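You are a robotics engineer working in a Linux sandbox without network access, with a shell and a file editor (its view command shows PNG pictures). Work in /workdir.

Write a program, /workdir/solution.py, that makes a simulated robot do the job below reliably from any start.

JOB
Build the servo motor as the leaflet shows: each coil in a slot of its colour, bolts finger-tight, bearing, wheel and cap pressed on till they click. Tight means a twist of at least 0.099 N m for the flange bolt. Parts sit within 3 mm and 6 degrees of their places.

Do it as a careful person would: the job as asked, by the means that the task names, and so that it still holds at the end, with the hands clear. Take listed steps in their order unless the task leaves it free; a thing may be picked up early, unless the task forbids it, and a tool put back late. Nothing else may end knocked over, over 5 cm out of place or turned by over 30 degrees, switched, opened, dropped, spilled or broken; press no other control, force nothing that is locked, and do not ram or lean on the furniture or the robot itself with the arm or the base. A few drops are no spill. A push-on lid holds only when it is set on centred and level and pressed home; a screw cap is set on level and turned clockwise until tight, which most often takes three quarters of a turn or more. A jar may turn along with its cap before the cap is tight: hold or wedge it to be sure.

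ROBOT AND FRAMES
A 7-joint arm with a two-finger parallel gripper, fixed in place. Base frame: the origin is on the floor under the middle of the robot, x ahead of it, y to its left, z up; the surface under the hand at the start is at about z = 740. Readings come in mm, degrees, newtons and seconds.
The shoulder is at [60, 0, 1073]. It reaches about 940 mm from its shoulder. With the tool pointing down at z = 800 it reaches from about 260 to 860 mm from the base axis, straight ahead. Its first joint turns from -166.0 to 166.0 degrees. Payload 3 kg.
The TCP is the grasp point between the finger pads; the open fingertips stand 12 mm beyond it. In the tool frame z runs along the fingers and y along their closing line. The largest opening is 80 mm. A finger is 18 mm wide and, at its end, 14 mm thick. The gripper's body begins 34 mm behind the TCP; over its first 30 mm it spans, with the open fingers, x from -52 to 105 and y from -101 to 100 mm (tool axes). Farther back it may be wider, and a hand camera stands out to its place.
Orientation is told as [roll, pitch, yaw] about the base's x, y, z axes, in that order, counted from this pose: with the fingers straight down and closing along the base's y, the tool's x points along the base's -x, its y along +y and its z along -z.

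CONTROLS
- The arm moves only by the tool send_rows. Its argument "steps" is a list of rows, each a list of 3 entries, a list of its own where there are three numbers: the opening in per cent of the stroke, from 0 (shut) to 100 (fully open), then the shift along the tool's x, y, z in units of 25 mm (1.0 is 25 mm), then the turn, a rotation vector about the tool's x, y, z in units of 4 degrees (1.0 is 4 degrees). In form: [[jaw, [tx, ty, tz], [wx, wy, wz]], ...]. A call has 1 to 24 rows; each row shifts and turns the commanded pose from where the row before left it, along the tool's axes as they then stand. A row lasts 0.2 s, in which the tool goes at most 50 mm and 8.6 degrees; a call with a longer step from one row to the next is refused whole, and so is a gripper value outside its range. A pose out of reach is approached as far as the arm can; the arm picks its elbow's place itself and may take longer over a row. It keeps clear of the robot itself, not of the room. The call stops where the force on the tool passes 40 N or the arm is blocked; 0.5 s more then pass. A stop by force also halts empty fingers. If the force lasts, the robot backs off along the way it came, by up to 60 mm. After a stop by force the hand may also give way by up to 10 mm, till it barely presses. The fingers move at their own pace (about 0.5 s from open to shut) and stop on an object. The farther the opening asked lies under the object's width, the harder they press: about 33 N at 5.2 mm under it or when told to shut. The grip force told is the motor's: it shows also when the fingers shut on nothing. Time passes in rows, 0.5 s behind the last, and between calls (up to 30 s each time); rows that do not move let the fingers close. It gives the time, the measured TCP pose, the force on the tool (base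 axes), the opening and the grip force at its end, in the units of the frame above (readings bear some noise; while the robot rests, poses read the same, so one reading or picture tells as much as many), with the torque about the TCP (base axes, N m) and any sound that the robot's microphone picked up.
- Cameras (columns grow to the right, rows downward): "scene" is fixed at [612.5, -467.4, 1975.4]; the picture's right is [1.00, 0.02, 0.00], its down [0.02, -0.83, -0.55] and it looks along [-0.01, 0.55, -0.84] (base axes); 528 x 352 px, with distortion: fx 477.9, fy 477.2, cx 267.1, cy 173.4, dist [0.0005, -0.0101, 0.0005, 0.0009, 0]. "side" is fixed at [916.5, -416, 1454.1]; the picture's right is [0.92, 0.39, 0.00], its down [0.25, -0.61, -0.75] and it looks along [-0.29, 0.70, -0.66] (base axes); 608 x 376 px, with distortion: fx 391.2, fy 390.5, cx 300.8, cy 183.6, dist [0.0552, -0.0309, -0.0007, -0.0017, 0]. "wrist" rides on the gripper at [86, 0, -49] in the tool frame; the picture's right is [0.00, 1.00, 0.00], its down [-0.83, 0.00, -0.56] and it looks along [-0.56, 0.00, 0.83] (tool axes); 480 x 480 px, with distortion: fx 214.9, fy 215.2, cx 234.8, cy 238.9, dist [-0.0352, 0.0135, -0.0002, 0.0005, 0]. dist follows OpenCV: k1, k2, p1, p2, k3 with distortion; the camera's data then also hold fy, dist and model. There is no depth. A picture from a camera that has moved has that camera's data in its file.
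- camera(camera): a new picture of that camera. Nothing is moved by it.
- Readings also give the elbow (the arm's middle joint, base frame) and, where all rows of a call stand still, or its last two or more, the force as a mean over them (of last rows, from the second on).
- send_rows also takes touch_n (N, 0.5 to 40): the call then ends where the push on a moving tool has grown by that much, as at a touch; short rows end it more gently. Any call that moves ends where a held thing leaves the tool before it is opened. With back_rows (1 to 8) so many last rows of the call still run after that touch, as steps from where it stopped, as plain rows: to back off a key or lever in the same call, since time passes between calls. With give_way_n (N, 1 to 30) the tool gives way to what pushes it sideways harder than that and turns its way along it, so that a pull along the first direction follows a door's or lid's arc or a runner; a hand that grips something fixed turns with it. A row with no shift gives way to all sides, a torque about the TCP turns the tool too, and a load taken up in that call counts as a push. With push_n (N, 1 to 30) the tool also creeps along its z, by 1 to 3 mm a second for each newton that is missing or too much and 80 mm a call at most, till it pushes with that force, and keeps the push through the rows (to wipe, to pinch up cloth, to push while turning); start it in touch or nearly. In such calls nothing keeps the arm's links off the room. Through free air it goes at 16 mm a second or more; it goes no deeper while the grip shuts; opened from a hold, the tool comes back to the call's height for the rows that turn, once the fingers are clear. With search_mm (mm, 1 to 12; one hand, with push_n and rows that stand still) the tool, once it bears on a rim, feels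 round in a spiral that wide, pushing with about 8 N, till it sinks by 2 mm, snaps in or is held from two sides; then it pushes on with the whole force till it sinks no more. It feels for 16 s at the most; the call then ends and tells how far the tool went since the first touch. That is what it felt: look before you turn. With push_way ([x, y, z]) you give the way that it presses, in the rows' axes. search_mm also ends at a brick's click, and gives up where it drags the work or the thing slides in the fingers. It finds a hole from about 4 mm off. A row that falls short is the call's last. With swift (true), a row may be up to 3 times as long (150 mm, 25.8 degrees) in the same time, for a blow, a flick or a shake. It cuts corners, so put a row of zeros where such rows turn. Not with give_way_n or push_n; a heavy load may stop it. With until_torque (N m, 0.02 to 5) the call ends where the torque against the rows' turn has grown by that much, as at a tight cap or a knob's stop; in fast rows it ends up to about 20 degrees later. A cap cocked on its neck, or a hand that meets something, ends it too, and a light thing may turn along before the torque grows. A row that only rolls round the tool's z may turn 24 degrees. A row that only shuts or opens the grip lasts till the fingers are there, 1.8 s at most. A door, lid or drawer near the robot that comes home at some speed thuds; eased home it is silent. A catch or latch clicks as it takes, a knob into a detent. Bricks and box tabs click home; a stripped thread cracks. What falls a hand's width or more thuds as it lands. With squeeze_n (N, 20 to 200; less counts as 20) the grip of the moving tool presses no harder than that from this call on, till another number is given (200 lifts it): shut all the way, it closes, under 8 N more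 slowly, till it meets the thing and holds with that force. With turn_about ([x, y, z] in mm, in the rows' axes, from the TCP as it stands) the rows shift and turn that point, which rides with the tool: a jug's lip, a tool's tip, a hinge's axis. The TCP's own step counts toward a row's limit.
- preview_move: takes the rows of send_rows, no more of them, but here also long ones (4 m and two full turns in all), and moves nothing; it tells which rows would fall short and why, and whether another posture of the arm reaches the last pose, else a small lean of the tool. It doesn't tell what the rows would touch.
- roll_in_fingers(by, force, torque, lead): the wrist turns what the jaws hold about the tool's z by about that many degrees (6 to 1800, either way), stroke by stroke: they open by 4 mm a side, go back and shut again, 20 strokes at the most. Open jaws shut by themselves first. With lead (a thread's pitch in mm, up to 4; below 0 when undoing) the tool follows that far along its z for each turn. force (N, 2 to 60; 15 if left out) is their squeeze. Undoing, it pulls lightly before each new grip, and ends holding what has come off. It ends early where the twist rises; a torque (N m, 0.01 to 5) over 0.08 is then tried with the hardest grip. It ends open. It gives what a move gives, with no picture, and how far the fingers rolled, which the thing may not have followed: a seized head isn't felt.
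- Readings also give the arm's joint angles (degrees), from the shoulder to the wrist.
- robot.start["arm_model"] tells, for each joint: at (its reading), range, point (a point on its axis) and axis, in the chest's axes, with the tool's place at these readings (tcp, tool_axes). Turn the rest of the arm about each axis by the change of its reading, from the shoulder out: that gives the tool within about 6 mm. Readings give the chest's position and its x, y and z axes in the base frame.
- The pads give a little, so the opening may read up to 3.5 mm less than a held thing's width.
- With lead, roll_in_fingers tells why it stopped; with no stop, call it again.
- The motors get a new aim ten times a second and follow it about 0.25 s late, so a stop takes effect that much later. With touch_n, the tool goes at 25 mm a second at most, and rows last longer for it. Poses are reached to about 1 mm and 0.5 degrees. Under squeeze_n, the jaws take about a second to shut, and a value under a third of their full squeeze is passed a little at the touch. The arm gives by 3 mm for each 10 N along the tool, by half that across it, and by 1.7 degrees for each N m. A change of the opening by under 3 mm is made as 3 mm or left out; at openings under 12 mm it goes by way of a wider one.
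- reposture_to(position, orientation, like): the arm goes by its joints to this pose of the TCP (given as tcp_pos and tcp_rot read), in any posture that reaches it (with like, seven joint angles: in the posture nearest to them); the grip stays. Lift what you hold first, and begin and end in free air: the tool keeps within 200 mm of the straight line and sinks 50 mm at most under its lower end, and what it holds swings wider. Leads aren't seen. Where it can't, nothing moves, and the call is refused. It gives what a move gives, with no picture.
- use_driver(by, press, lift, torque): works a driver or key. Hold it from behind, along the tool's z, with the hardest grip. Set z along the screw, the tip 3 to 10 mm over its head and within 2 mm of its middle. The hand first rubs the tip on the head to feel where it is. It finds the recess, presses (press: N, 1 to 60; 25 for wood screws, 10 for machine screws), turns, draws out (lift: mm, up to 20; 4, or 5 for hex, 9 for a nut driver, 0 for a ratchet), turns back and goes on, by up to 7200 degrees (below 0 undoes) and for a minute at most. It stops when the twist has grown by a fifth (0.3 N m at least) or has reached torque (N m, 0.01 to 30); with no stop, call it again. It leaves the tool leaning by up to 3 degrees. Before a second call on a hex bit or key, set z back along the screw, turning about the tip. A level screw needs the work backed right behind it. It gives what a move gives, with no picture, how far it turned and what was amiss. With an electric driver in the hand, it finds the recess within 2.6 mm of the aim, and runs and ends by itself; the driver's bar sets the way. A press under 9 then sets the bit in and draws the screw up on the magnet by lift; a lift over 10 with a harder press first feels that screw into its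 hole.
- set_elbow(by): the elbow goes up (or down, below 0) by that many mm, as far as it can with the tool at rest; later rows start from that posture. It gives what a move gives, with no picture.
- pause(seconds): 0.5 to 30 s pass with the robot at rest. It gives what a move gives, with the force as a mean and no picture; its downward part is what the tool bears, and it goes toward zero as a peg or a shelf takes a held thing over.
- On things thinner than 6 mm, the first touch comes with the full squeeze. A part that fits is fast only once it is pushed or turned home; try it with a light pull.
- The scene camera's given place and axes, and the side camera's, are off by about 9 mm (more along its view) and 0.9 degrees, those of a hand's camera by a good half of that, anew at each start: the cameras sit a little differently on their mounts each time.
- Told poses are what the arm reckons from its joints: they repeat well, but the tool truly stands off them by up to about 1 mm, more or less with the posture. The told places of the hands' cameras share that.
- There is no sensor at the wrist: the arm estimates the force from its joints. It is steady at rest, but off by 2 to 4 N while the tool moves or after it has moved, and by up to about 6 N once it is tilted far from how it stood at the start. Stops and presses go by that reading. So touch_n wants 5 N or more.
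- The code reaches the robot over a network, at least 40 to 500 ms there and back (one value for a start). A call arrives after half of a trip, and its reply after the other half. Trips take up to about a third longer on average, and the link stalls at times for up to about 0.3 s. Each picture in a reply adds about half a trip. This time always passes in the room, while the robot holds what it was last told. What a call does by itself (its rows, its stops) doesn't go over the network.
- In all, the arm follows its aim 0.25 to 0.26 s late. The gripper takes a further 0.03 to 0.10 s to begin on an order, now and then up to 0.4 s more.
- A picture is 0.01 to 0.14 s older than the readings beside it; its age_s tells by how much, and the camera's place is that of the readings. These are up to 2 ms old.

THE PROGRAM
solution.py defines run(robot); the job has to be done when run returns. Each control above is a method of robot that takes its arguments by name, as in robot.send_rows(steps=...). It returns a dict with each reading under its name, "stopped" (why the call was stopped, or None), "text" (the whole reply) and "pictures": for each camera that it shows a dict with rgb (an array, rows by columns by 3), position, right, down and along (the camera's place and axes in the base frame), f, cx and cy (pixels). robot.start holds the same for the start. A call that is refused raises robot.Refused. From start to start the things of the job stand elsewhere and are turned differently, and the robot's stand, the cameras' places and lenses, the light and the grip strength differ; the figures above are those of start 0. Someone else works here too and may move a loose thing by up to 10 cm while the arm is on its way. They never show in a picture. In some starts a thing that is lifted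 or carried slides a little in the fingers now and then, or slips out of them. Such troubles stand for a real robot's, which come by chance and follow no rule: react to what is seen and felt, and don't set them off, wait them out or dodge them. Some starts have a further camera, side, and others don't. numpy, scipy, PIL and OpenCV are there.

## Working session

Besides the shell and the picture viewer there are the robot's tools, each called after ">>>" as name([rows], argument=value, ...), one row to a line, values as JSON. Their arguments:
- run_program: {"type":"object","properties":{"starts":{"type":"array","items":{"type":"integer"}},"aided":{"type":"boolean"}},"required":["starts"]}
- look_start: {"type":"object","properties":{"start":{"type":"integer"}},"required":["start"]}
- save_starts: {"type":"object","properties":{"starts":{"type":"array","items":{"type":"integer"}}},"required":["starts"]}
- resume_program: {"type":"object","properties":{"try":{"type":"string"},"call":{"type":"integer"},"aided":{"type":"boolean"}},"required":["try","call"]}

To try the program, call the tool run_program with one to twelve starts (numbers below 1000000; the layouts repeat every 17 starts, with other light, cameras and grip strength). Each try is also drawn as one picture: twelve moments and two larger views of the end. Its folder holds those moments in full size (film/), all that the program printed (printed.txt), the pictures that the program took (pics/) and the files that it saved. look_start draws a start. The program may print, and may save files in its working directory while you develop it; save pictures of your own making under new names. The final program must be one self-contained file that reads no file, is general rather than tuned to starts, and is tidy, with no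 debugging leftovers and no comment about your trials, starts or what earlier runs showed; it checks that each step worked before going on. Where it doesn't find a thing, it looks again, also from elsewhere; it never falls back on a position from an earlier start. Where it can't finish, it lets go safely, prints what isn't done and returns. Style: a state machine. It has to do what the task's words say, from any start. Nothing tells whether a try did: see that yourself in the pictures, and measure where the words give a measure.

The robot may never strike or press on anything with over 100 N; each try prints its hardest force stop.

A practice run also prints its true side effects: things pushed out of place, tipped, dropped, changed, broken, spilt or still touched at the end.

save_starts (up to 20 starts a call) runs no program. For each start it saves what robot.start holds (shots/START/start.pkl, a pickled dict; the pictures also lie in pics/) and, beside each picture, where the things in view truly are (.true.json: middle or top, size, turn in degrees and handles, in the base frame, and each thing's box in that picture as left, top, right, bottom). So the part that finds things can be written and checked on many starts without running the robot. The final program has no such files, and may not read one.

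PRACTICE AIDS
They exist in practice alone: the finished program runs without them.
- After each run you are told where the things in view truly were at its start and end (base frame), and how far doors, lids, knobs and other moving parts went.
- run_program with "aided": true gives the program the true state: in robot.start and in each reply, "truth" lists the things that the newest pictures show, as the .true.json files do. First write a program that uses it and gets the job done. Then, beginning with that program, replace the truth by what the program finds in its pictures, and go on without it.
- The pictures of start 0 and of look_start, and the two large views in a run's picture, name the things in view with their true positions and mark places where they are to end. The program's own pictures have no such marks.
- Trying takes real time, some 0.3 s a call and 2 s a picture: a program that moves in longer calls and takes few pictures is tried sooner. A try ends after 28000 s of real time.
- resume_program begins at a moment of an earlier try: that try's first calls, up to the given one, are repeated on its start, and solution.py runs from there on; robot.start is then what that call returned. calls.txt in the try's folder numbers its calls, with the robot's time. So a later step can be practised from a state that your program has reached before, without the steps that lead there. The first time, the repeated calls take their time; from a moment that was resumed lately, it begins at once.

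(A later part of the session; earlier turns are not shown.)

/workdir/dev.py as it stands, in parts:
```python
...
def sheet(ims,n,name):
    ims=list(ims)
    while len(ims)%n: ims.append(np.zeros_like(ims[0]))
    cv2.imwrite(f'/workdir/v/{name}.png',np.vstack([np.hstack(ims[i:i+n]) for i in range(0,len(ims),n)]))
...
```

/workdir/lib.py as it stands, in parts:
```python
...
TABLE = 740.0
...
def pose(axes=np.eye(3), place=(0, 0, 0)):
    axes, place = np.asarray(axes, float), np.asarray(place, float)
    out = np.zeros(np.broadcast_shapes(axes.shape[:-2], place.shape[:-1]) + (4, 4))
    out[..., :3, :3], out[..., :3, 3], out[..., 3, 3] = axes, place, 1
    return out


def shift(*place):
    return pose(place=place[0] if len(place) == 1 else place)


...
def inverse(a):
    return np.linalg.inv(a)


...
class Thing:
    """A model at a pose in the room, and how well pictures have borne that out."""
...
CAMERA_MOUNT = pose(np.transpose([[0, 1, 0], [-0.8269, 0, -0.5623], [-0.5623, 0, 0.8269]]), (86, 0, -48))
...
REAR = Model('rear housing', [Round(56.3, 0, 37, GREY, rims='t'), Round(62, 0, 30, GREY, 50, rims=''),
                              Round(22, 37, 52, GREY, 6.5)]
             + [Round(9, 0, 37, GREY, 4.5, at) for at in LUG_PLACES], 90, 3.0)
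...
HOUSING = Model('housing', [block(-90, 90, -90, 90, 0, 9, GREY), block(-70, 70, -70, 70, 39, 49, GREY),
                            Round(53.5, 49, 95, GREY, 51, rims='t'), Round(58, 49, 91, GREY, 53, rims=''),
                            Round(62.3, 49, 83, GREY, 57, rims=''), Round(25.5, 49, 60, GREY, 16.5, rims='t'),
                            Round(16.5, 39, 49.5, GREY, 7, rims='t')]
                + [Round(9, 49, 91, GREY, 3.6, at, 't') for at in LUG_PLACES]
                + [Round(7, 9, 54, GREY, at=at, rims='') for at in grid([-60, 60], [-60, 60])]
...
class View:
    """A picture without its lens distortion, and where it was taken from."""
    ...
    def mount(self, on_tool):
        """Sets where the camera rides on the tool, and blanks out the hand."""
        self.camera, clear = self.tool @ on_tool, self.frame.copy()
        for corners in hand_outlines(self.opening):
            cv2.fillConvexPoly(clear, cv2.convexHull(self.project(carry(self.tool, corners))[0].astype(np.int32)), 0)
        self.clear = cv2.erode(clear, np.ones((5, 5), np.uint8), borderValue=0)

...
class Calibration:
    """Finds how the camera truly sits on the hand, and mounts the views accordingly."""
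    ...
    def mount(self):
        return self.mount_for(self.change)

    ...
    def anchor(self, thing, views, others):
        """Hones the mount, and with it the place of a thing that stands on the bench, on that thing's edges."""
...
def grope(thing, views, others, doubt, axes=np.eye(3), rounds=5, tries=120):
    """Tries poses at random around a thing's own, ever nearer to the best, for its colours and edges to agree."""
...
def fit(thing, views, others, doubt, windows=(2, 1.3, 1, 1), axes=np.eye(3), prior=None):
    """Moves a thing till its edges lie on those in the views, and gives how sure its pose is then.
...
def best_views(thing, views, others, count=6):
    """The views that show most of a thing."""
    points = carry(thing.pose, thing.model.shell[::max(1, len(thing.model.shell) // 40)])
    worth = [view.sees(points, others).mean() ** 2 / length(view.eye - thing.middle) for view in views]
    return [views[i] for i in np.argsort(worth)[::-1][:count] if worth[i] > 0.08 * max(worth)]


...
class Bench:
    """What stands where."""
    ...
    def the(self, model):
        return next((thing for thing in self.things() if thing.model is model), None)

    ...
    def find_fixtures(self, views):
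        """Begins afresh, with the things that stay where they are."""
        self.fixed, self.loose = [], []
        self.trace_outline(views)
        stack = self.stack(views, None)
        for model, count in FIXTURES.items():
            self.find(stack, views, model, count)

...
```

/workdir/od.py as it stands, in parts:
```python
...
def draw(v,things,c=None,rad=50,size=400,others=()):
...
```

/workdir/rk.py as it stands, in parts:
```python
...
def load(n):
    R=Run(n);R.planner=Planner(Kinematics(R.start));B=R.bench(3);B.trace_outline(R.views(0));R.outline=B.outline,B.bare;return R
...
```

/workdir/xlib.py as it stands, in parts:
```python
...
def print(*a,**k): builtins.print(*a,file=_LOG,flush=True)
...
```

View /workdir/v/q.png

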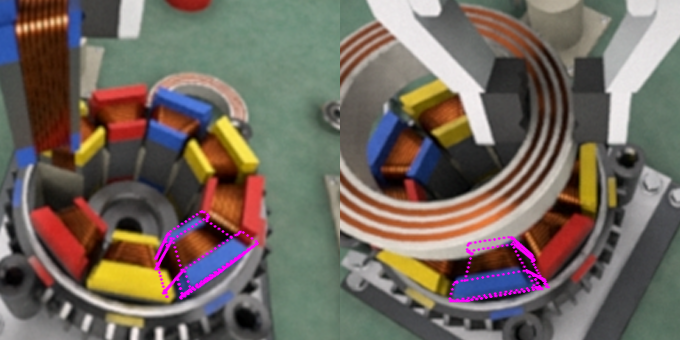

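>>> run_program(starts=[210,211,213,214,215,221,222,223,225,229,234,237], aided=false)

```text
start 210: the program ran to its end; ended at 1992 s after 623 calls; force stops 0; side effects: none; picture: runs/024_start210/film.png
truly, at the start (base frame, mm): red coil middle [120.0, 571.0, 774.0], turned -105.0 degrees; yellow coil middle [190.0, 417.0, 765.0], turned -154.0 degrees; blue coil middle [113.0, 459.0, 771.0], turned -13.0 degrees; red coil middle [-97.0, 673.0, 771.0], turned -177.0 degrees; yellow coil middle [-11.0, 783.0, 771.0], turned -172.0 degrees; blue coil middle [236.0, 758.0, 771.0], turned 169.0 degrees; red coil middle [100.0, 838.0, 771.0], turned 1.0 degrees; yellow coil middle [185.0, 736.0, 751.0], turned 145.0 degrees; blue coil middle [294.0, 614.0, 771.0], turned 82.0 degrees; servo rotor middle [517.0, 179.0, 810.0], turned 170.0 degrees; busbar ring middle [413.0, 361.0, 747.0], turned 12.0 degrees; rear housing middle [687.0, 297.0, 766.0], turned -66.0 degrees; sealed bearing middle [417.0, 220.0, 745.0], turned -41.0 degrees; flange bolt middle [333.0, 270.0, 746.0], turned -119.0 degrees; flange bolt middle [3.0, 510.0, 746.0], turned -162.0 degrees; flange bolt middle [486.0, 497.0, 746.0], turned -121.0 degrees
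truly, at the end (base frame, mm): red coil middle [287.0, 438.0, 823.0], turned -145.0 degrees; yellow coil middle [292.0, 487.0, 823.0], turned 135.0 degrees; blue coil middle [334.0, 426.0, 823.0], turned -65.0 degrees; red coil middle [315.0, 497.0, 823.0], turned 95.0 degrees; yellow coil middle [354.0, 470.0, 823.0], turned 15.0 degrees; blue coil middle [281.0, 463.0, 823.0], turned 175.0 degrees; red coil middle [352.0, 444.0, 823.0], turned -24.0 degrees; yellow coil middle [308.0, 424.0, 823.0], turned -105.0 degrees; blue coil middle [339.0, 490.0, 823.0], turned 54.0 degrees; servo rotor middle [318.0, 460.0, 826.0], turned -154.0 degrees; busbar ring middle [318.0, 459.0, 855.0], turned 24.0 degrees; rear housing middle [318.0, 460.0, 858.0], turned -45.0 degrees; sealed bearing middle [318.0, 460.0, 871.0], turned -9.0 degrees; flange bolt middle [384.0, 460.0, 851.0], turned -81.0 degrees; flange bolt middle [318.0, 394.0, 851.0], turned -56.0 degrees; flange bolt middle [318.0, 526.0, 851.0], turned 109.0 degrees
The motor is built.

start 211: the program ran to its end; ended at 1685 s after 590 calls; force stops 0; side effects: none; picture: runs/024_start211/film.png
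truly, at the start (base frame, mm): red coil middle [171.0, 804.0, 771.0], turned -144.0 degrees; yellow coil middle [427.0, 602.0, 771.0], turned -164.0 degrees; blue coil middle [310.0, 455.0, 771.0], turned 73.0 degrees; red coil middle [366.0, 523.0, 771.0], turned -104.0 degrees; yellow coil middle [154.0, 477.0, 771.0], turned -71.0 degrees; blue coil middle [46.0, 667.0, 771.0], turned 113.0 degrees; red coil middle [245.0, 686.0, 774.0], turned -56.0 degrees; yellow coil middle [292.0, 578.0, 774.0], turned 15.0 degrees; blue coil middle [391.0, 685.0, 771.0], turned 108.0 degrees; servo rotor middle [426.0, 344.0, 810.0], turned -20.0 degrees; busbar ring middle [552.0, 239.0, 747.0], turned -92.0 degrees; rear housing middle [805.0, 221.0, 766.0], turned 174.0 degrees; sealed bearing middle [653.0, 96.0, 745.0], turned 137.0 degrees; flange bolt middle [235.0, 378.0, 746.0], turned -115.0 degrees; flange bolt middle [575.0, 386.0, 746.0], turned -3.0 degrees; flange bolt middle [687.0, 287.0, 746.0], turned -26.0 degrees
truly, at the end (base frame, mm): red coil middle [456.0, 497.0, 823.0], turned 94.0 degrees; yellow coil middle [450.0, 423.0, 823.0], turned -105.0 degrees; blue coil middle [481.0, 490.0, 823.0], turned 55.0 degrees; red coil middle [429.0, 438.0, 823.0], turned -145.0 degrees; yellow coil middle [433.0, 486.0, 823.0], turned 134.0 degrees; blue coil middle [476.0, 425.0, 823.0], turned -65.0 degrees; red coil middle [494.0, 444.0, 823.0], turned -25.0 degrees; yellow coil middle [496.0, 470.0, 823.0], turned 16.0 degrees; blue coil middle [422.0, 463.0, 823.0], turned 174.0 degrees; servo rotor middle [460.0, 460.0, 826.0], turned -24.0 degrees; busbar ring middle [459.0, 459.0, 855.0], turned -99.0 degrees; rear housing middle [460.0,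 460.0, 858.0], turned -135.0 degrees; sealed bearing middle [460.0, 460.0, 871.0], turned 179.0 degrees; flange bolt middle [460.0, 394.0, 851.0], turned -67.0 degrees; flange bolt middle [394.0, 460.0, 851.0], turned -130.0 degrees; flange bolt middle [460.0, 526.0, 851.0], turned 96.0 degrees
Mishaps: 1 x red coil dropped in grasp
The motor is built.

start 213: the program ran to its end; ended at 1897 s after 699 calls; force stops 1, the hardest at 40 N; side effects: none; picture: runs/024_start213/film.png
truly, at the start (base frame, mm): red coil middle [446.0, 605.0, 771.0], turned 70.0 degrees; yellow coil middle [67.0, 658.0, 771.0], turned -37.0 degrees; blue coil middle [76.0, 584.0, 771.0], turned 22.0 degrees; red coil middle [544.0, 559.0, 771.0], turned 77.0 degrees; yellow coil middle [332.0, 629.0, 774.0], turned 26.0 degrees; blue coil middle [261.0, 513.0, 774.0], turned -42.0 degrees; red coil middle [286.0, 792.0, 771.0], turned 83.0 degrees; yellow coil middle [252.0, 710.0, 774.0], turned -62.0 degrees; blue coil middle [117.0, 529.0, 771.0], turned -61.0 degrees; servo rotor middle [572.0, 109.0, 810.0], turned -142.0 degrees; busbar ring middle [505.0, 317.0, 747.0], turned 85.0 degrees; rear housing middle [749.0, 246.0, 766.0], turned -54.0 degrees; sealed bearing middle [669.0, 130.0, 745.0], turned 26.0 degrees; flange bolt middle [328.0, 298.0, 746.0], turned -170.0 degrees; flange bolt middle [513.0, 647.0, 746.0], turned 75.0 degrees; flange bolt middle [345.0, 408.0, 746.0], turned -73.0 degrees
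truly, at the end (base frame, mm): red coil middle [456.0, 496.0, 823.0], turned 96.0 degrees; yellow coil middle [450.0, 423.0, 823.0], turned -105.0 degrees; blue coil middle [422.0, 463.0, 823.0], turned 175.0 degrees; red coil middle [493.0, 444.0, 823.0], turned -25.0 degrees; yellow coil middle [496.0, 469.0, 823.0], turned 16.0 degrees; blue coil middle [481.0, 490.0, 823.0], turned 55.0 degrees; red coil middle [429.0, 438.0, 823.0], turned -145.0 degrees; yellow coil middle [433.0, 486.0, 823.0], turned 135.0 degrees; blue coil middle [476.0, 426.0, 823.0], turned -64.0 degrees; servo rotor middle [460.0, 460.0, 826.0], turned -102.0 degrees; busbar ring middle [458.0, 459.0, 855.0], turned 100.0 degrees; rear housing middle [460.0, 460.0, 858.0], turned -45.0 degrees; sealed bearing middle [460.0, 460.0, 871.0], turned 39.0 degrees; flange bolt middle [394.0, 460.0, 851.0], turned 105.0 degrees; flange bolt middle [526.0, 460.0, 851.0], turned -77.0 degrees; flange bolt middle [460.0, 394.0, 851.0], turned -62.0 degrees
Mishaps: 2 x blue coil dropped in grasp, 1 x blue coil dropped in carry, 1 x pose not reached in approach
The motor is built.

start 214: the program ran to its end; ended at 2339 s after 1293 calls; force stops 0; side effects: none; picture: runs/024_start214/film.png
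truly, at the start (base frame, mm): red coil middle [40.0, 513.0, 771.0], turned -98.0 degrees; yellow coil middle [328.0, 406.0, 771.0], turned -160.0 degrees; blue coil middle [138.0, 437.0, 771.0], turned 13.0 degrees; red coil middle [68.0, 653.0, 771.0], turned 178.0 degrees; yellow coil middle [413.0, 511.0, 771.0], turned -139.0 degrees; blue coil middle [235.0, 338.0, 771.0], turned -5.0 degrees; red coil middle [446.0, 613.0, 771.0], turned -13.0 degrees; yellow coil middle [235.0, 625.0, 774.0], turned -2.0 degrees; blue coil middle [262.0, 559.0, 774.0], turned -66.0 degrees; servo rotor middle [507.0, 568.0, 810.0], turned 55.0 degrees; busbar ring middle [564.0, 238.0, 747.0], turned 167.0 degrees; rear housing middle [800.0, 317.0, 766.0], turned -123.0 degrees; sealed bearing middle [424.0, 92.0, 745.0], turned 115.0 degrees; flange bolt middle [383.0, 195.0, 746.0], turned -115.0 degrees; flange bolt middle [356.0, 316.0, 746.0], turned -3.0 degrees; flange bolt middle [564.0, 440.0, 746.0], turned 76.0 degrees
truly, at the end (base frame, mm): red coil middle [429.0, 368.0, 823.0], turned -146.0 degrees; yellow coil middle [433.0, 416.0, 823.0], turned 135.0 degrees; blue coil middle [481.0, 419.0, 823.0], turned 57.0 degrees; red coil middle [456.0, 426.0, 823.0], turned 93.0 degrees; yellow coil middle [450.0, 353.0, 823.0], turned -105.0 degrees; blue coil middle [476.0, 355.0, 823.0], turned -65.0 degrees; red coil middle [494.0, 373.0, 823.0], turned -25.0 degrees; yellow coil middle [496.0, 399.0, 823.0], turned 16.0 degrees; blue coil middle [422.0, 393.0, 823.0], turned 175.0 degrees; servo rotor middle [459.0, 389.0, 826.0], turned 50.0 degrees; busbar ring middle [459.0, 388.0, 855.0], turned -163.0 degrees; rear housing middle [689.0, 397.0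, 785.0], turned -96.0 degrees; sealed bearing middle [459.0, 389.0, 871.0], turned 157.0 degrees; flange bolt middle [383.0, 195.0, 746.0], turned -115.0 degrees; flange bolt middle [603.0, 82.0, 746.0], turned 86.0 degrees; flange bolt middle [641.0, 464.0, 746.0], turned 111.0 degrees
Mishaps: 2 x blue coil dropped in grasp, 1 x 102.76279441628824 is not a number from 0 to 100 in approach, 1 x bolt dropped in carry, 1 x rear housing dropped in carry
Not done: 1 x rear housing, 4 x bolt, 1 x wheel, 1 x cap

start 215: the program ran to its end; ended at 1892 s after 576 calls; force stops 0; side effects: none; picture: runs/024_start215/film.png
truly, at the start (base frame, mm): red coil middle [409.0, 453.0, 771.0], turned 128.0 degrees; yellow coil middle [138.0, 541.0, 771.0], turned -96.0 degrees; blue coil middle [526.0, 556.0, 771.0], turned 125.0 degrees; red coil middle [468.0, 639.0, 771.0], turned 92.0 degrees; yellow coil middle [163.0, 478.0, 771.0], turned 20.0 degrees; blue coil middle [245.0, 403.0, 771.0], turned -70.0 degrees; red coil middle [201.0, 552.0, 774.0], turned 103.0 degrees; yellow coil middle [310.0, 734.0, 771.0], turned 70.0 degrees; blue coil middle [677.0, 489.0, 771.0], turned -26.0 degrees; servo rotor middle [676.0, 392.0, 810.0], turned 58.0 degrees; busbar ring middle [592.0, 243.0, 747.0], turned 153.0 degrees; rear housing middle [789.0, 230.0, 766.0], turned -53.0 degrees; sealed bearing middle [774.0, 85.0, 745.0], turned 100.0 degrees; flange bolt middle [370.0, 404.0, 746.0], turned -29.0 degrees; flange bolt middle [321.0, 354.0, 746.0], turned -155.0 degrees; flange bolt middle [383.0, 302.0, 748.0], turned -66.0 degrees
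truly, at the end (base frame, mm): red coil middle [527.0, 426.0, 823.0], turned 95.0 degrees; yellow coil middle [504.0, 416.0, 823.0], turned 135.0 degrees; blue coil middle [552.0, 420.0, 823.0], turned 56.0 degrees; red coil middle [500.0, 368.0, 823.0], turned -146.0 degrees; yellow coil middle [521.0, 353.0, 823.0], turned -104.0 degrees; blue coil middle [546.0, 355.0, 823.0], turned -65.0 degrees; red coil middle [564.0, 373.0, 823.0], turned -24.0 degrees; yellow coil middle [567.0, 399.0, 823.0], turned 15.0 degrees; blue coil middle [493.0, 392.0, 823.0], turned 174.0 degrees; servo rotor middle [530.0, 389.0, 826.0], turned 71.0 degrees; busbar ring middle [530.0, 388.0, 855.0], turned 107.0 degrees; rear housing middle [530.0, 389.0, 858.0], turned -45.0 degrees; sealed bearing middle [530.0, 389.0, 871.0], turned 142.0 degrees; flange bolt middle [464.0, 389.0, 851.0], turned 115.0 degrees; flange bolt middle [530.0, 323.0, 851.0], turned -78.0 degrees; flange bolt middle [530.0, 455.0, 851.0], turned 101.0 degrees
Mishaps: 1 x bolt missed in grasp, 1 x busbar ring missed in grasp
The motor is built.

start 221: the program ran to its end; ended at 1988 s after 766 calls; force stops 0; side effects: none; picture: runs/024_start221/film.png
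truly, at the start (base frame, mm): red coil middle [539.0, 412.0, 771.0], turned 109.0 degrees; yellow coil middle [359.0, 252.0, 771.0], turned -91.0 degrees; blue coil middle [252.0, 391.0, 771.0], turned 40.0 degrees; red coil middle [353.0, 674.0, 771.0], turned 42.0 degrees; yellow coil middle [536.0, 447.0, 772.0], turned -45.0 degrees; blue coil middle [392.0, 505.0, 774.0], turned 51.0 degrees; red coil middle [223.0, 598.0, 771.0], turned 149.0 degrees; yellow coil middle [527.0, 227.0, 771.0], turned 136.0 degrees; blue coil middle [489.0, 594.0, 771.0], turned -49.0 degrees; servo rotor middle [873.0, 292.0, 810.0], turned -6.0 degrees; busbar ring middle [714.0, 410.0, 747.0], turned 64.0 degrees; rear housing middle [946.0, 93.0, 766.0], turned 6.0 degrees; sealed bearing middle [777.0, 123.0, 745.0], turned -57.0 degrees; flange bolt middle [177.0, 467.0, 746.0], turned -150.0 degrees; flange bolt middle [613.0, 160.0, 746.0], turned -30.0 degrees; flange bolt middle [450.0, 319.0, 746.0], turned 20.0 degrees
truly, at the end (base frame, mm): red coil middle [598.0, 356.0, 823.0], turned 95.0 degrees; yellow coil middle [591.0, 282.0, 823.0], turned -105.0 degrees; blue coil middle [622.0, 349.0, 823.0], turned 56.0 degrees; red coil middle [635.0, 303.0, 823.0], turned -25.0 degrees; yellow coil middle [637.0, 328.0, 823.0], turned 15.0 degrees; blue coil middle [617.0, 284.0, 823.0], turned -65.0 degrees; red coil middle [570.0, 297.0, 823.0], turned -145.0 degrees; yellow coil middle [574.0, 345.0, 823.0], turned 135.0 degrees; blue coil middle [564.0, 322.0, 823.0], turned 174.0 degrees; servo rotor middle [601.0, 318.0, 826.0], turned -2.0 degrees; busbar ring middle [601.0, 318.0, 855.0], turned 60.0 degrees; rear housing middle [601.0, 319.0, 858.0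], turned -45.0 degrees; sealed bearing middle [601.0, 318.0, 871.0], turned -33.0 degrees; flange bolt middle [667.0, 318.0, 851.0], turned -111.0 degrees; flange bolt middle [601.0, 384.0, 851.0], turned -132.0 degrees; flange bolt middle [535.0, 318.0, 851.0], turned 103.0 degrees
Mishaps: 1 x busbar ring missed in grasp, 1 x rear housing dropped in carry
The motor is built.

start 222: the program ran to its end; ended at 1590 s after 572 calls; force stops 0; side effects: none; picture: runs/024_start222/film.png
truly, at the start (base frame, mm): red coil middle [528.0, 610.0, 771.0], turned 80.0 degrees; yellow coil middle [273.0, 355.0, 771.0], turned 123.0 degrees; blue coil middle [304.0, 450.0, 774.0], turned 113.0 degrees; red coil middle [404.0, 655.0, 771.0], turned 60.0 degrees; yellow coil middle [310.0, 321.0, 771.0], turned 110.0 degrees; blue coil middle [151.0, 472.0, 771.0], turned 28.0 degrees; red coil middle [351.0, 781.0, 771.0], turned 118.0 degrees; yellow coil middle [544.0, 553.0, 771.0], turned 117.0 degrees; blue coil middle [155.0, 681.0, 771.0], turned -53.0 degrees; servo rotor middle [771.0, 375.0, 810.0], turned -88.0 degrees; busbar ring middle [762.0, 170.0, 747.0], turned -89.0 degrees; rear housing middle [879.0, 299.0, 766.0], turned 34.0 degrees; sealed bearing middle [626.0, 250.0, 745.0], turned -70.0 degrees; flange bolt middle [548.0, 96.0, 746.0], turned -132.0 degrees; flange bolt middle [615.0, 536.0, 746.0], turned 137.0 degrees; flange bolt middle [649.0, 364.0, 746.0], turned -32.0 degrees
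truly, at the end (base frame, mm): red coil middle [527.0, 426.0, 823.0], turned 95.0 degrees; yellow coil middle [567.0, 399.0, 823.0], turned 15.0 degrees; blue coil middle [552.0, 419.0, 823.0], turned 54.0 degrees; red coil middle [564.0, 373.0, 823.0], turned -25.0 degrees; yellow coil middle [504.0, 416.0, 823.0], turned 135.0 degrees; blue coil middle [546.0, 355.0, 823.0], turned -65.0 degrees; red coil middle [499.0, 367.0, 823.0], turned -145.0 degrees; yellow coil middle [521.0, 353.0, 823.0], turned -105.0 degrees; blue coil middle [493.0, 393.0, 823.0], turned 175.0 degrees; servo rotor middle [530.0, 389.0, 826.0], turned -79.0 degrees; busbar ring middle [531.0, 388.0, 855.0], turned -40.0 degrees; rear housing middle [530.0, 389.0, 858.0], turned -45.0 degrees; sealed bearing middle [530.0, 389.0, 871.0], turned -69.0 degrees; flange bolt middle [530.0, 323.0, 851.0], turned -81.0 degrees; flange bolt middle [464.0, 389.0, 851.0], turned 102.0 degrees; flange bolt middle [596.0, 389.0, 851.0], turned -99.0 degrees
Mishaps: 1 x wheel missed in grasp
The motor is built.

start 223: the program ran to its end; ended at 1627 s after 598 calls; force stops 0; side effects: none; picture: runs/024_start223/film.png
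truly, at the start (base frame, mm): red coil middle [504.0, 600.0, 771.0], turned 173.0 degrees; yellow coil middle [267.0, 306.0, 771.0], turned 122.0 degrees; blue coil middle [129.0, 650.0, 771.0], turned -26.0 degrees; red coil middle [183.0, 483.0, 774.0], turned 156.0 degrees; yellow coil middle [351.0, 631.0, 751.0], turned -58.0 degrees; blue coil middle [387.0, 249.0, 774.0], turned 42.0 degrees; red coil middle [448.0, 543.0, 771.0], turned -82.0 degrees; yellow coil middle [116.0, 427.0, 771.0], turned 63.0 degrees; blue coil middle [518.0, 520.0, 771.0], turned 30.0 degrees; servo rotor middle [597.0, 366.0, 810.0], turned -36.0 degrees; busbar ring middle [512.0, 238.0, 747.0], turned -128.0 degrees; rear housing middle [848.0, 166.0, 766.0], turned 54.0 degrees; sealed bearing middle [704.0, 356.0, 745.0], turned -133.0 degrees; flange bolt middle [444.0, 125.0, 746.0], turned -167.0 degrees; flange bolt middle [412.0, 189.0, 746.0], turned 122.0 degrees; flange bolt middle [223.0, 363.0, 746.0], turned -109.0 degrees
truly, at the end (base frame, mm): red coil middle [493.0, 373.0, 823.0], turned -26.0 degrees; yellow coil middle [433.0, 415.0, 823.0], turned 135.0 degrees; blue coil middle [475.0, 355.0, 823.0], turned -64.0 degrees; red coil middle [456.0, 426.0, 823.0], turned 96.0 degrees; yellow coil middle [450.0, 353.0, 823.0], turned -105.0 degrees; blue coil middle [481.0, 419.0, 823.0], turned 55.0 degrees; red coil middle [429.0, 368.0, 823.0], turned -145.0 degrees; yellow coil middle [496.0, 399.0, 823.0], turned 15.0 degrees; blue coil middle [423.0, 392.0, 823.0], turned 174.0 degrees; servo rotor middle [460.0, 389.0, 826.0], turned -31.0 degrees; busbar ring middle [460.0, 389.0, 855.0], turned -120.0 degrees; rear housing middle [460.0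, 389.0, 858.0], turned 135.0 degrees; sealed bearing middle [460.0, 389.0, 871.0], turned -112.0 degrees; flange bolt middle [460.0, 323.0, 851.0], turned -84.0 degrees; flange bolt middle [394.0, 389.0, 851.0], turned -66.0 degrees; flange bolt middle [526.0, 389.0, 851.0], turned -79.0 degrees
The motor is built.

start 225: the program ran to its end; ended at 2133 s after 815 calls; force stops 0; side effects: none; picture: runs/024_start225/film.png
truly, at the start (base frame, mm): red coil middle [674.0, -38.0, 771.0], turned 131.0 degrees; yellow coil middle [770.0, -77.0, 771.0], turned -10.0 degrees; blue coil middle [465.0, 241.0, 771.0], turned 121.0 degrees; red coil middle [586.0, 179.0, 774.0], turned 88.0 degrees; yellow coil middle [635.0, 134.0, 774.0], turned 32.0 degrees; blue coil middle [819.0, -42.0, 771.0], turned -87.0 degrees; red coil middle [582.0, -41.0, 771.0], turned 21.0 degrees; yellow coil middle [788.0, 153.0, 771.0], turned 176.0 degrees; blue coil middle [610.0, 79.0, 774.0], turned 163.0 degrees; servo rotor middle [821.0, -438.0, 765.0], turned -140.0 degrees; busbar ring middle [709.0, -513.0, 747.0], turned -6.0 degrees; rear housing middle [548.0, -608.0, 766.0], turned -127.0 degrees; sealed bearing middle [462.0, -301.0, 745.0], turned 78.0 degrees; flange bolt middle [810.0, -144.0, 746.0], turned -52.0 degrees; flange bolt middle [762.0, -207.0, 746.0], turned -56.0 degrees; flange bolt middle [507.0, -98.0, 748.0], turned 125.0 degrees
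truly, at the end (base frame, mm): red coil middle [613.0, -143.0, 823.0], turned 170.0 degrees; yellow coil middle [650.0, -112.0, 823.0], turned 90.0 degrees; blue coil middle [626.0, -121.0, 823.0], turned 129.0 degrees; red coil middle [663.0, -185.0, 823.0], turned -71.0 degrees; yellow coil middle [683.0, -168.0, 823.0], turned -30.0 degrees; blue coil middle [687.0, -143.0, 823.0], turned 10.0 degrees; red coil middle [674.0, -121.0, 823.0], turned 50.0 degrees; yellow coil middle [618.0, -169.0, 823.0], turned -151.0 degrees; blue coil middle [637.0, -185.0, 823.0], turned -110.0 degrees; servo rotor middle [650.0, -150.0, 826.0], turned -20.0 degrees; busbar ring middle [649.0, -150.0, 855.0], turned 50.0 degrees; rear housing middle [650.0, -150.0, 858.0], turned -90.0 degrees; sealed bearing middle [650.0, -150.0, 871.0], turned 100.0 degrees; flange bolt middle [603.0, -103.0, 851.0], turned 76.0 degrees; flange bolt middle [697.0, -197.0, 851.0], turned -91.0 degrees; flange bolt middle [697.0, -103.0, 851.0], turned 147.0 degrees
Mishaps: 1 x blue coil dropped in grasp, 1 x bolt dropped in carry, 2 x bolt missed in grasp, 2 x bolt dropped in grasp, 1 x wheel dropped in carry, 1 x wheel dropped in grasp
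The motor is built.

start 229: the program ran to its end; ended at 1976 s after 606 calls; force stops 0; side effects: none; picture: runs/024_start229/film.png
truly, at the start (base frame, mm): red coil middle [224.0, 423.0, 774.0], turned -164.0 degrees; yellow coil middle [46.0, 532.0, 771.0], turned 105.0 degrees; blue coil middle [481.0, 482.0, 771.0], turned -24.0 degrees; red coil middle [401.0, 431.0, 771.0], turned 26.0 degrees; yellow coil middle [311.0, 346.0, 771.0], turned -131.0 degrees; blue coil middle [156.0, 448.0, 774.0], turned 116.0 degrees; red coil middle [283.0, 538.0, 774.0], turned -127.0 degrees; yellow coil middle [171.0, 545.0, 774.0], turned -121.0 degrees; blue coil middle [583.0, 345.0, 771.0], turned 2.0 degrees; servo rotor middle [664.0, 329.0, 810.0], turned -81.0 degrees; busbar ring middle [646.0, -35.0, 747.0], turned -42.0 degrees; rear housing middle [751.0, 128.0, 766.0], turned 76.0 degrees; sealed bearing middle [556.0, 67.0, 745.0], turned -165.0 degrees; flange bolt middle [181.0, 270.0, 746.0], turned -73.0 degrees; flange bolt middle [403.0, 210.0, 746.0], turned 12.0 degrees; flange bolt middle [461.0, 20.0, 746.0], turned -123.0 degrees
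truly, at the end (base frame, mm): red coil middle [428.0, 297.0, 823.0], turned -145.0 degrees; yellow coil middle [496.0, 328.0, 823.0], turned 15.0 degrees; blue coil middle [423.0, 321.0, 823.0], turned 174.0 degrees; red coil middle [494.0, 303.0, 823.0], turned -25.0 degrees; yellow coil middle [433.0, 345.0, 823.0], turned 135.0 degrees; blue coil middle [481.0, 349.0, 823.0], turned 55.0 degrees; red coil middle [457.0, 356.0, 823.0], turned 95.0 degrees; yellow coil middle [449.0, 282.0, 823.0], turned -105.0 degrees; blue coil middle [476.0, 284.0, 823.0], turned -65.0 degrees; servo rotor middle [459.0, 318.0, 826.0], turned -78.0 degrees; busbar ring middle [459.0, 319.0, 855.0], turned -12.0 degrees; rear housing middle [459.0, 318.0, 858.0], turned 136.0 degrees; sealed bearing middle [459.0, 318.0, 871.0], turned -130.0 degrees; flange bolt middle [460.0, 252.0, 851.0], turned -66.0 degrees; flange bolt middle [394.0, 318.0, 851.0], turned 111.0 degrees; flange bolt middle [526.0, 318.0, 851.0], turned -81.0 degrees
Mishaps: 1 x yellow coil dropped in grasp
The motor is built.

start 234: the program ran to its end; ended at 1839 s after 681 calls; force stops 1, the hardest at 40 N; side effects: none; picture: runs/024_start234/film.png
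truly, at the start (base frame, mm): red coil middle [370.0, 471.0, 771.0], turned 137.0 degrees; yellow coil middle [244.0, 433.0, 774.0], turned 19.0 degrees; blue coil middle [514.0, 512.0, 771.0], turned -84.0 degrees; red coil middle [147.0, 406.0, 771.0], turned -40.0 degrees; yellow coil middle [397.0, 580.0, 771.0], turned 11.0 degrees; blue coil middle [199.0, 352.0, 771.0], turned 73.0 degrees; red coil middle [261.0, 773.0, 771.0], turned 131.0 degrees; yellow coil middle [289.0, 377.0, 771.0], turned 36.0 degrees; blue coil middle [225.0, 525.0, 774.0], turned 109.0 degrees; servo rotor middle [779.0, 369.0, 810.0], turned -31.0 degrees; busbar ring middle [761.0, 254.0, 747.0], turned 38.0 degrees; rear housing middle [670.0, 121.0, 766.0], turned -91.0 degrees; sealed bearing middle [400.0, 157.0, 745.0], turned -152.0 degrees; flange bolt middle [453.0, 230.0, 746.0], turned 129.0 degrees; flange bolt middle [244.0, 302.0, 746.0], turned -149.0 degrees; flange bolt middle [551.0, 452.0, 751.0], turned 13.0 degrees
truly, at the end (base frame, mm): red coil middle [456.0, 426.0, 823.0], turned 95.0 degrees; yellow coil middle [450.0, 353.0, 823.0], turned -105.0 degrees; blue coil middle [422.0, 393.0, 823.0], turned 175.0 degrees; red coil middle [429.0, 368.0, 823.0], turned -145.0 degrees; yellow coil middle [433.0, 415.0, 823.0], turned 135.0 degrees; blue coil middle [480.0, 419.0, 823.0], turned 55.0 degrees; red coil middle [493.0, 374.0, 823.0], turned -25.0 degrees; yellow coil middle [495.0, 399.0, 823.0], turned 15.0 degrees; blue coil middle [476.0, 355.0, 823.0], turned -65.0 degrees; servo rotor middle [459.0, 389.0, 826.0], turned -2.0 degrees; busbar ring middle [460.0, 389.0, 855.0], turned 109.0 degrees; rear housing middle [459.0, 389.0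, 858.0], turned -45.0 degrees; sealed bearing middle [459.0, 389.0, 871.0], turned -131.0 degrees; flange bolt middle [460.0, 323.0, 851.0], turned -92.0 degrees; flange bolt middle [526.0, 389.0, 851.0], turned -81.0 degrees; flange bolt middle [394.0, 389.0, 851.0], turned -176.0 degrees
Mishaps: 1 x red coil dropped in carry, 1 x yellow coil dropped in grasp, 1 x bearing dropped in grasp, 1 x bolt dropped in grasp
The motor is built.

start 237: the program ran to its end; ended at 1852 s after 618 calls; force stops 0; side effects: none; picture: runs/024_start237/film.png
truly, at the start (base frame, mm): red coil middle [431.0, 587.0, 771.0], turned -51.0 degrees; yellow coil middle [258.0, 503.0, 771.0], turned 99.0 degrees; blue coil middle [332.0, 558.0, 771.0], turned 141.0 degrees; red coil middle [137.0, 408.0, 771.0], turned -93.0 degrees; yellow coil middle [359.0, 662.0, 771.0], turned -92.0 degrees; blue coil middle [167.0, 804.0, 751.0], turned -173.0 degrees; red coil middle [180.0, 361.0, 751.0], turned -68.0 degrees; yellow coil middle [327.0, 347.0, 771.0], turned 19.0 degrees; blue coil middle [39.0, 715.0, 771.0], turned 0.0 degrees; servo rotor middle [599.0, 421.0, 810.0], turned -49.0 degrees; busbar ring middle [450.0, 334.0, 747.0], turned -108.0 degrees; rear housing middle [789.0, 277.0, 766.0], turned -157.0 degrees; sealed bearing middle [379.0, 236.0, 745.0], turned 14.0 degrees; flange bolt middle [302.0, 234.0, 746.0], turned -74.0 degrees; flange bolt middle [92.0, 463.0, 746.0], turned 93.0 degrees; flange bolt middle [508.0, 429.0, 746.0], turned -82.0 degrees
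truly, at the end (base frame, mm): red coil middle [385.0, 497.0, 823.0], turned 95.0 degrees; yellow coil middle [363.0, 486.0, 823.0], turned 135.0 degrees; blue coil middle [352.0, 463.0, 823.0], turned 174.0 degrees; red coil middle [358.0, 438.0, 823.0], turned -145.0 degrees; yellow coil middle [379.0, 424.0, 823.0], turned -104.0 degrees; blue coil middle [411.0, 490.0, 823.0], turned 54.0 degrees; red coil middle [422.0, 444.0, 823.0], turned -25.0 degrees; yellow coil middle [425.0, 470.0, 823.0], turned 15.0 degrees; blue coil middle [405.0, 426.0, 823.0], turned -64.0 degrees; servo rotor middle [389.0, 459.0, 826.0], turned -41.0 degrees; busbar ring middle [388.0, 459.0, 855.0], turned -90.0 degrees; rear housing middle [389.0, 460.0, 858.0], turned -135.0 degrees; sealed bearing middle [389.0, 459.0, 871.0], turned 34.0 degrees; flange bolt middle [323.0, 460.0, 851.0], turned 126.0 degrees; flange bolt middle [389.0, 394.0, 851.0], turned -37.0 degrees; flange bolt middle [455.0, 460.0, 851.0], turned 24.0 degrees
The motor is built.
```

```bash
cd /workdir
ls runs/024_start214/film
```

```text
00_0s.png
01_62s.png
02_135s.png
03_216s.png
04_336s.png
05_533s.png
06_770s.png
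07_1066s.png
08_1313s.png
09_1621s.png
10_1901s.png
11_2339s.png
```

View /workdir/runs/024_start214/film.png

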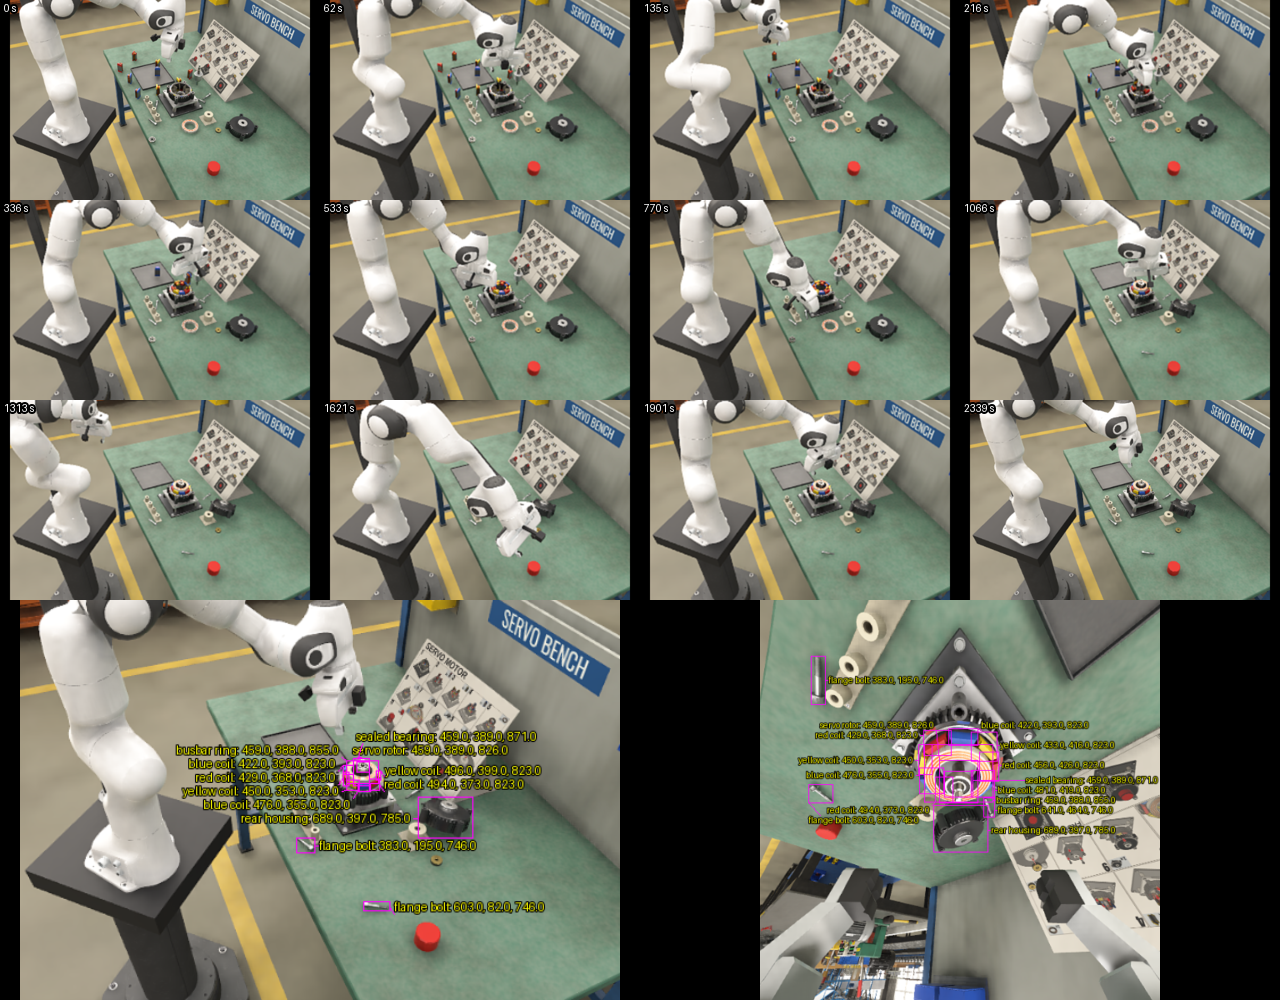

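```bash
cd /workdir && for f in runs/01[789]_*/log.txt runs/02[12]_*/log.txt; do awk -v f=$f '/^[A-Z_]+ \[/{s=$0} /force/ && /#/ && !/touch/ {print substr(f,6,13), substr(s,1,70); print "      " substr($0,1,210)}' $f; done | sed 's/  */ /g' | head -40
cat > pv.py <<'E'
"views of a pure-lib run, with the bench rebuilt from its survey"
from od import *
import glob
class Pure:
    def __init__(s,name,n=15):
        s.F=sorted(glob.glob(f'/workdir/runs/{name}/pics/*_wrist.png'),key=lambda f:int(os.path.basename(f).split('_')[0]))[1:];s.mount=CAMERA_MOUNT
        s.calls=[l.split() for l in open(f'/workdir/runs/{name}/calls.txt')];s.cams=[(int(c[0]),float(c[1])) for c in s.calls if c[3]=='camera']
        V=[s.view(i) for i in range(n)];cal=Calibration(V);B=s.B=Bench(np.array([60,0,TABLE]));B.find_fixtures(V);H=s.H=B.the(HOUSING);C=best_views(H,V,[],5)
        grope(H,C,[],(4,4,2,.01,.01,3),rounds=7);fit(H,C,[],(4,4,2,.01,.01,3));cal.anchor(H,C,[]);s.mount=cal.mount
    def view(s,i,w=80):
        f=s.F[i];p=json.load(open(f[:-3]+'json'));p['rgb']=cv2.imread(f)[:,:,::-1];c=pose(np.c_[p['right'],p['down'],p['along']],p['position']);U,_,W=np.linalg.svd(c[:3,:3]);c[:3,:3]=U@W
        v=View(p,c@inverse(CAMERA_MOUNT),w);v.mount(s.mount);return v
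E
cat > q.py <<'E'
from pv import *
P=Pure('024_start214');print(len(P.F),len(P.cams));print([(i,*c) for i,c in enumerate(P.cams) if 960<c[1]<1130])
pickle.dump((P.mount,[(t.model.name,t.pose) for t in P.B.fixed]),open('/tmp/p214.pkl','wb'))
I=[i for i,c in enumerate(P.cams) if 1000<c[1]<1200];V=[P.view(i) for i in I];t=Thing(REAR,shift(689,397,760))
sheet([draw(v,[],t.middle,110,330) for v in best_views(t,V,[],3)],3,'q')
E
timeout 400 python3 q.py
```

```text
017_start101/ TIGHTEN [250] real2259 cpu341
 #621 t1486 roll {'by': 1800, 'force': 40, 'torque': 0.2, 'lead': 1.25} [454.7 460.4 889.5] F [-0.9 -0.3 0.1] w 22.7 fingers rolled: 1090.0 | strokes: 7
017_start101/ TIGHTEN [250] real2259 cpu341
 #623 t1547 roll {'by': 1800, 'force': 40, 'torque': 0.2, 'lead': 1.25} [454.5 459.7 886.7] F [-0.9 0.4 -0.2] w 22.7 fingers rolled: 900.0 | strokes: 6
017_start101/ TIGHTEN [250] real2259 cpu341
 #625 t1581 roll {'by': 1800, 'force': 40, 'torque': 0.2, 'lead': 1.25} [454.5 459.3 885.8] F [-1.5 -0.9 -0.3] w 23.0 fingers rolled: 208.0 | strokes: 4 | stopped: the twist at the wrist rose to the torque as
017_start101/ TIGHTEN [252] real2427 cpu341
 #631 t1652 roll {'by': 1800, 'force': 40, 'torque': 0.2, 'lead': 1.25} [322.5 460. 889.6] F [-0.7 -1.2 -0.4] w 19.8 fingers rolled: 1060.0 | strokes: 7
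017_start101/ TIGHTEN [252] real2427 cpu341
 #633 t1722 roll {'by': 1800, 'force': 40, 'torque': 0.2, 'lead': 1.25} [321.3 460. 886. ] F [-0.6 -0.8 -0.9] w 19.8 fingers rolled: 1080.0 | strokes: 7
017_start101/ TIGHTEN [252] real2427 cpu341
 #635 t1744 roll {'by': 1800, 'force': 40, 'torque': 0.2, 'lead': 1.25} [322.2 459.4 885.8] F [ 0.2 -0.9 -0.5] w 19.8 fingers rolled: 22.0 | strokes: 2 | stopped: the twist at the wrist rose to the torque ask
017_start101/ TIGHTEN [254] real2599 cpu341
 #642 t1815 roll {'by': 1800, 'force': 40, 'torque': 0.2, 'lead': 1.25} [388.4 393.7 889.4] F [-0.8 0. -0.6] w 22.0 fingers rolled: 1040.0 | strokes: 7
017_start101/ TIGHTEN [254] real2599 cpu341
 #644 t1886 roll {'by': 1800, 'force': 40, 'torque': 0.2, 'lead': 1.25} [388.3 394. 885.8] F [-0.8 -0.4 -0.7] w 22.0 fingers rolled: 1080.0 | strokes: 7
017_start101/ TIGHTEN [254] real2599 cpu341
 #646 t1908 roll {'by': 1800, 'force': 40, 'torque': 0.2, 'lead': 1.25} [388.5 393.9 885.9] F [-1.4 0. -0.6] w 19.8 fingers rolled: 32.0 | strokes: 2 | stopped: the twist at the wrist rose to the torque ask
017_start101/ TIGHTEN [256] real2760 cpu341
 #654 t1982 roll {'by': 1800, 'force': 40, 'torque': 0.2, 'lead': 1.25} [388.3 526.1 888.7] F [-1.9 -0.4 -1.4] w 22.7 fingers rolled: 1120.0 | strokes: 7
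017_start101/ TIGHTEN [256] real2760 cpu341
 #656 t2043 roll {'by': 1800, 'force': 40, 'torque': 0.2, 'lead': 1.25} [388.1 526.4 886.5] F [-1.7 -0.2 -1.4] w 22.7 fingers rolled: 900.0 | strokes: 6
017_start101/ TIGHTEN [256] real2760 cpu341
 #658 t2077 roll {'by': 1800, 'force': 40, 'torque': 0.2, 'lead': 1.25} [388. 526.3 886.5] F [-0.9 0.2 -0.7] w 23.0 fingers rolled: 184.0 | strokes: 4 | stopped: the twist at the wrist rose to the torque as
017_start85/l GRASP [112] yellow coil [542.9 448.8 750.4] yaw-106.8 tilt90.0 s0.63 r
 #309 t714 send1 [547.2 446.1 758.9] F [-2.3 -2.6 9.5] w 25.4 stopped in row 1: the force on the tool passed its limit at 40 N (the readings are from after the stop); the commanded pose is now the measured 
017_start85/l TIGHTEN [269] real2209 cpu399
 #701 t1565 roll {'by': 1800, 'force': 40, 'torque': 0.2, 'lead': 1.25} [534.3 318.8 889.4] F [-1.5 0.3 -0.4] w 21.8 fingers rolled: 990.0 | strokes: 7
017_start85/l TIGHTEN [269] real2209 cpu399
 #703 t1625 roll {'by': 1800, 'force': 40, 'torque': 0.2, 'lead': 1.25} [534.6 318.9 884.5] F [-1.8 -0.3 -1.5] w 20.1 fingers rolled: 900.0 | strokes: 6
017_start85/l TIGHTEN [269] real2209 cpu399
 #705 t1660 roll {'by': 1800, 'force': 40, 'torque': 0.2, 'lead': 1.25} [534.4 319.2 885.2] F [-2.1 -0.4 -1. ] w 20.1 fingers rolled: 302.0 | strokes: 4 | stopped: the twist at the wrist rose to the torque as
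017_start85/l TIGHTEN [271] real2381 cpu400
 #711 t1735 roll {'by': 1800, 'force': 40, 'torque': 0.2, 'lead': 1.25} [600.6 253.3 888.3] F [-2.4 1.7 -1.6] w 21.1 fingers rolled: 991.0 | strokes: 7
017_start85/l TIGHTEN [271] real2381 cpu400
 #713 t1806 roll {'by': 1800, 'force': 40, 'torque': 0.2, 'lead': 1.25} [600.2 252.6 886.7] F [-3.3 0.3 -0.3] w 20.1 fingers rolled: 1080.0 | strokes: 7
017_start85/l TIGHTEN [271] real2381 cpu400
 #715 t1830 roll {'by': 1800, 'force': 40, 'torque': 0.2, 'lead': 1.25} [600.7 253.3 885.1] F [-1.6 0.8 -1.7] w 20.1 fingers rolled: 111.0 | strokes: 3 | stopped: the twist at the wrist rose to the torque as
017_start85/l TIGHTEN [273] real2564 cpu400
 #721 t1898 roll {'by': 1800, 'force': 40, 'torque': 0.2, 'lead': 1.25} [600.1 385.2 887.6] F [-2. -0.5 -0.2] w 22.8 fingers rolled: 1020.0 | strokes: 7
513 513
[(147, 499, 963.4), (148, 501, 966.5), (149, 506, 974.9), (150, 511, 981.2), (151, 513, 984.9), (152, 516, 991.9), (153, 519, 995.8), (154, 521, 1004.6), (155, 523, 1006.3), (156, 525, 1010.1), (157, 529, 1015.5), (158, 531, 1019.3), (159, 533, 1023.6), (160, 535, 1025.4), (161, 537, 1027.8), (162, 539, 1029.5), (163, 541, 1031.2), (164, 544, 1038.0), (165, 546, 1040.0), (166, 548, 1041.9), (167, 550, 1043.9), (168, 552, 1045.9), (169, 554, 1048.5), (170, 556, 1050.4), (171, 558, 1062.7), (172, 560, 1066.4), (173, 562, 1069.2), (174, 564, 1072.0), (175, 566, 1082.4), (176, 568, 1084.2), (177, 570, 1085.9), (178, 573, 1089.1), (179, 575, 1090.8), (180, 578, 1097.6), (181, 580, 1099.6), (182, 582, 1101.5), (183, 584, 1103.4), (184, 586, 1105.2), (185, 588, 1107.1), (186, 590, 1109.1), (187, 592, 1120.0), (188, 594, 1123.7), (189, 596, 1126.5), (190, 598, 1129.3)]
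```

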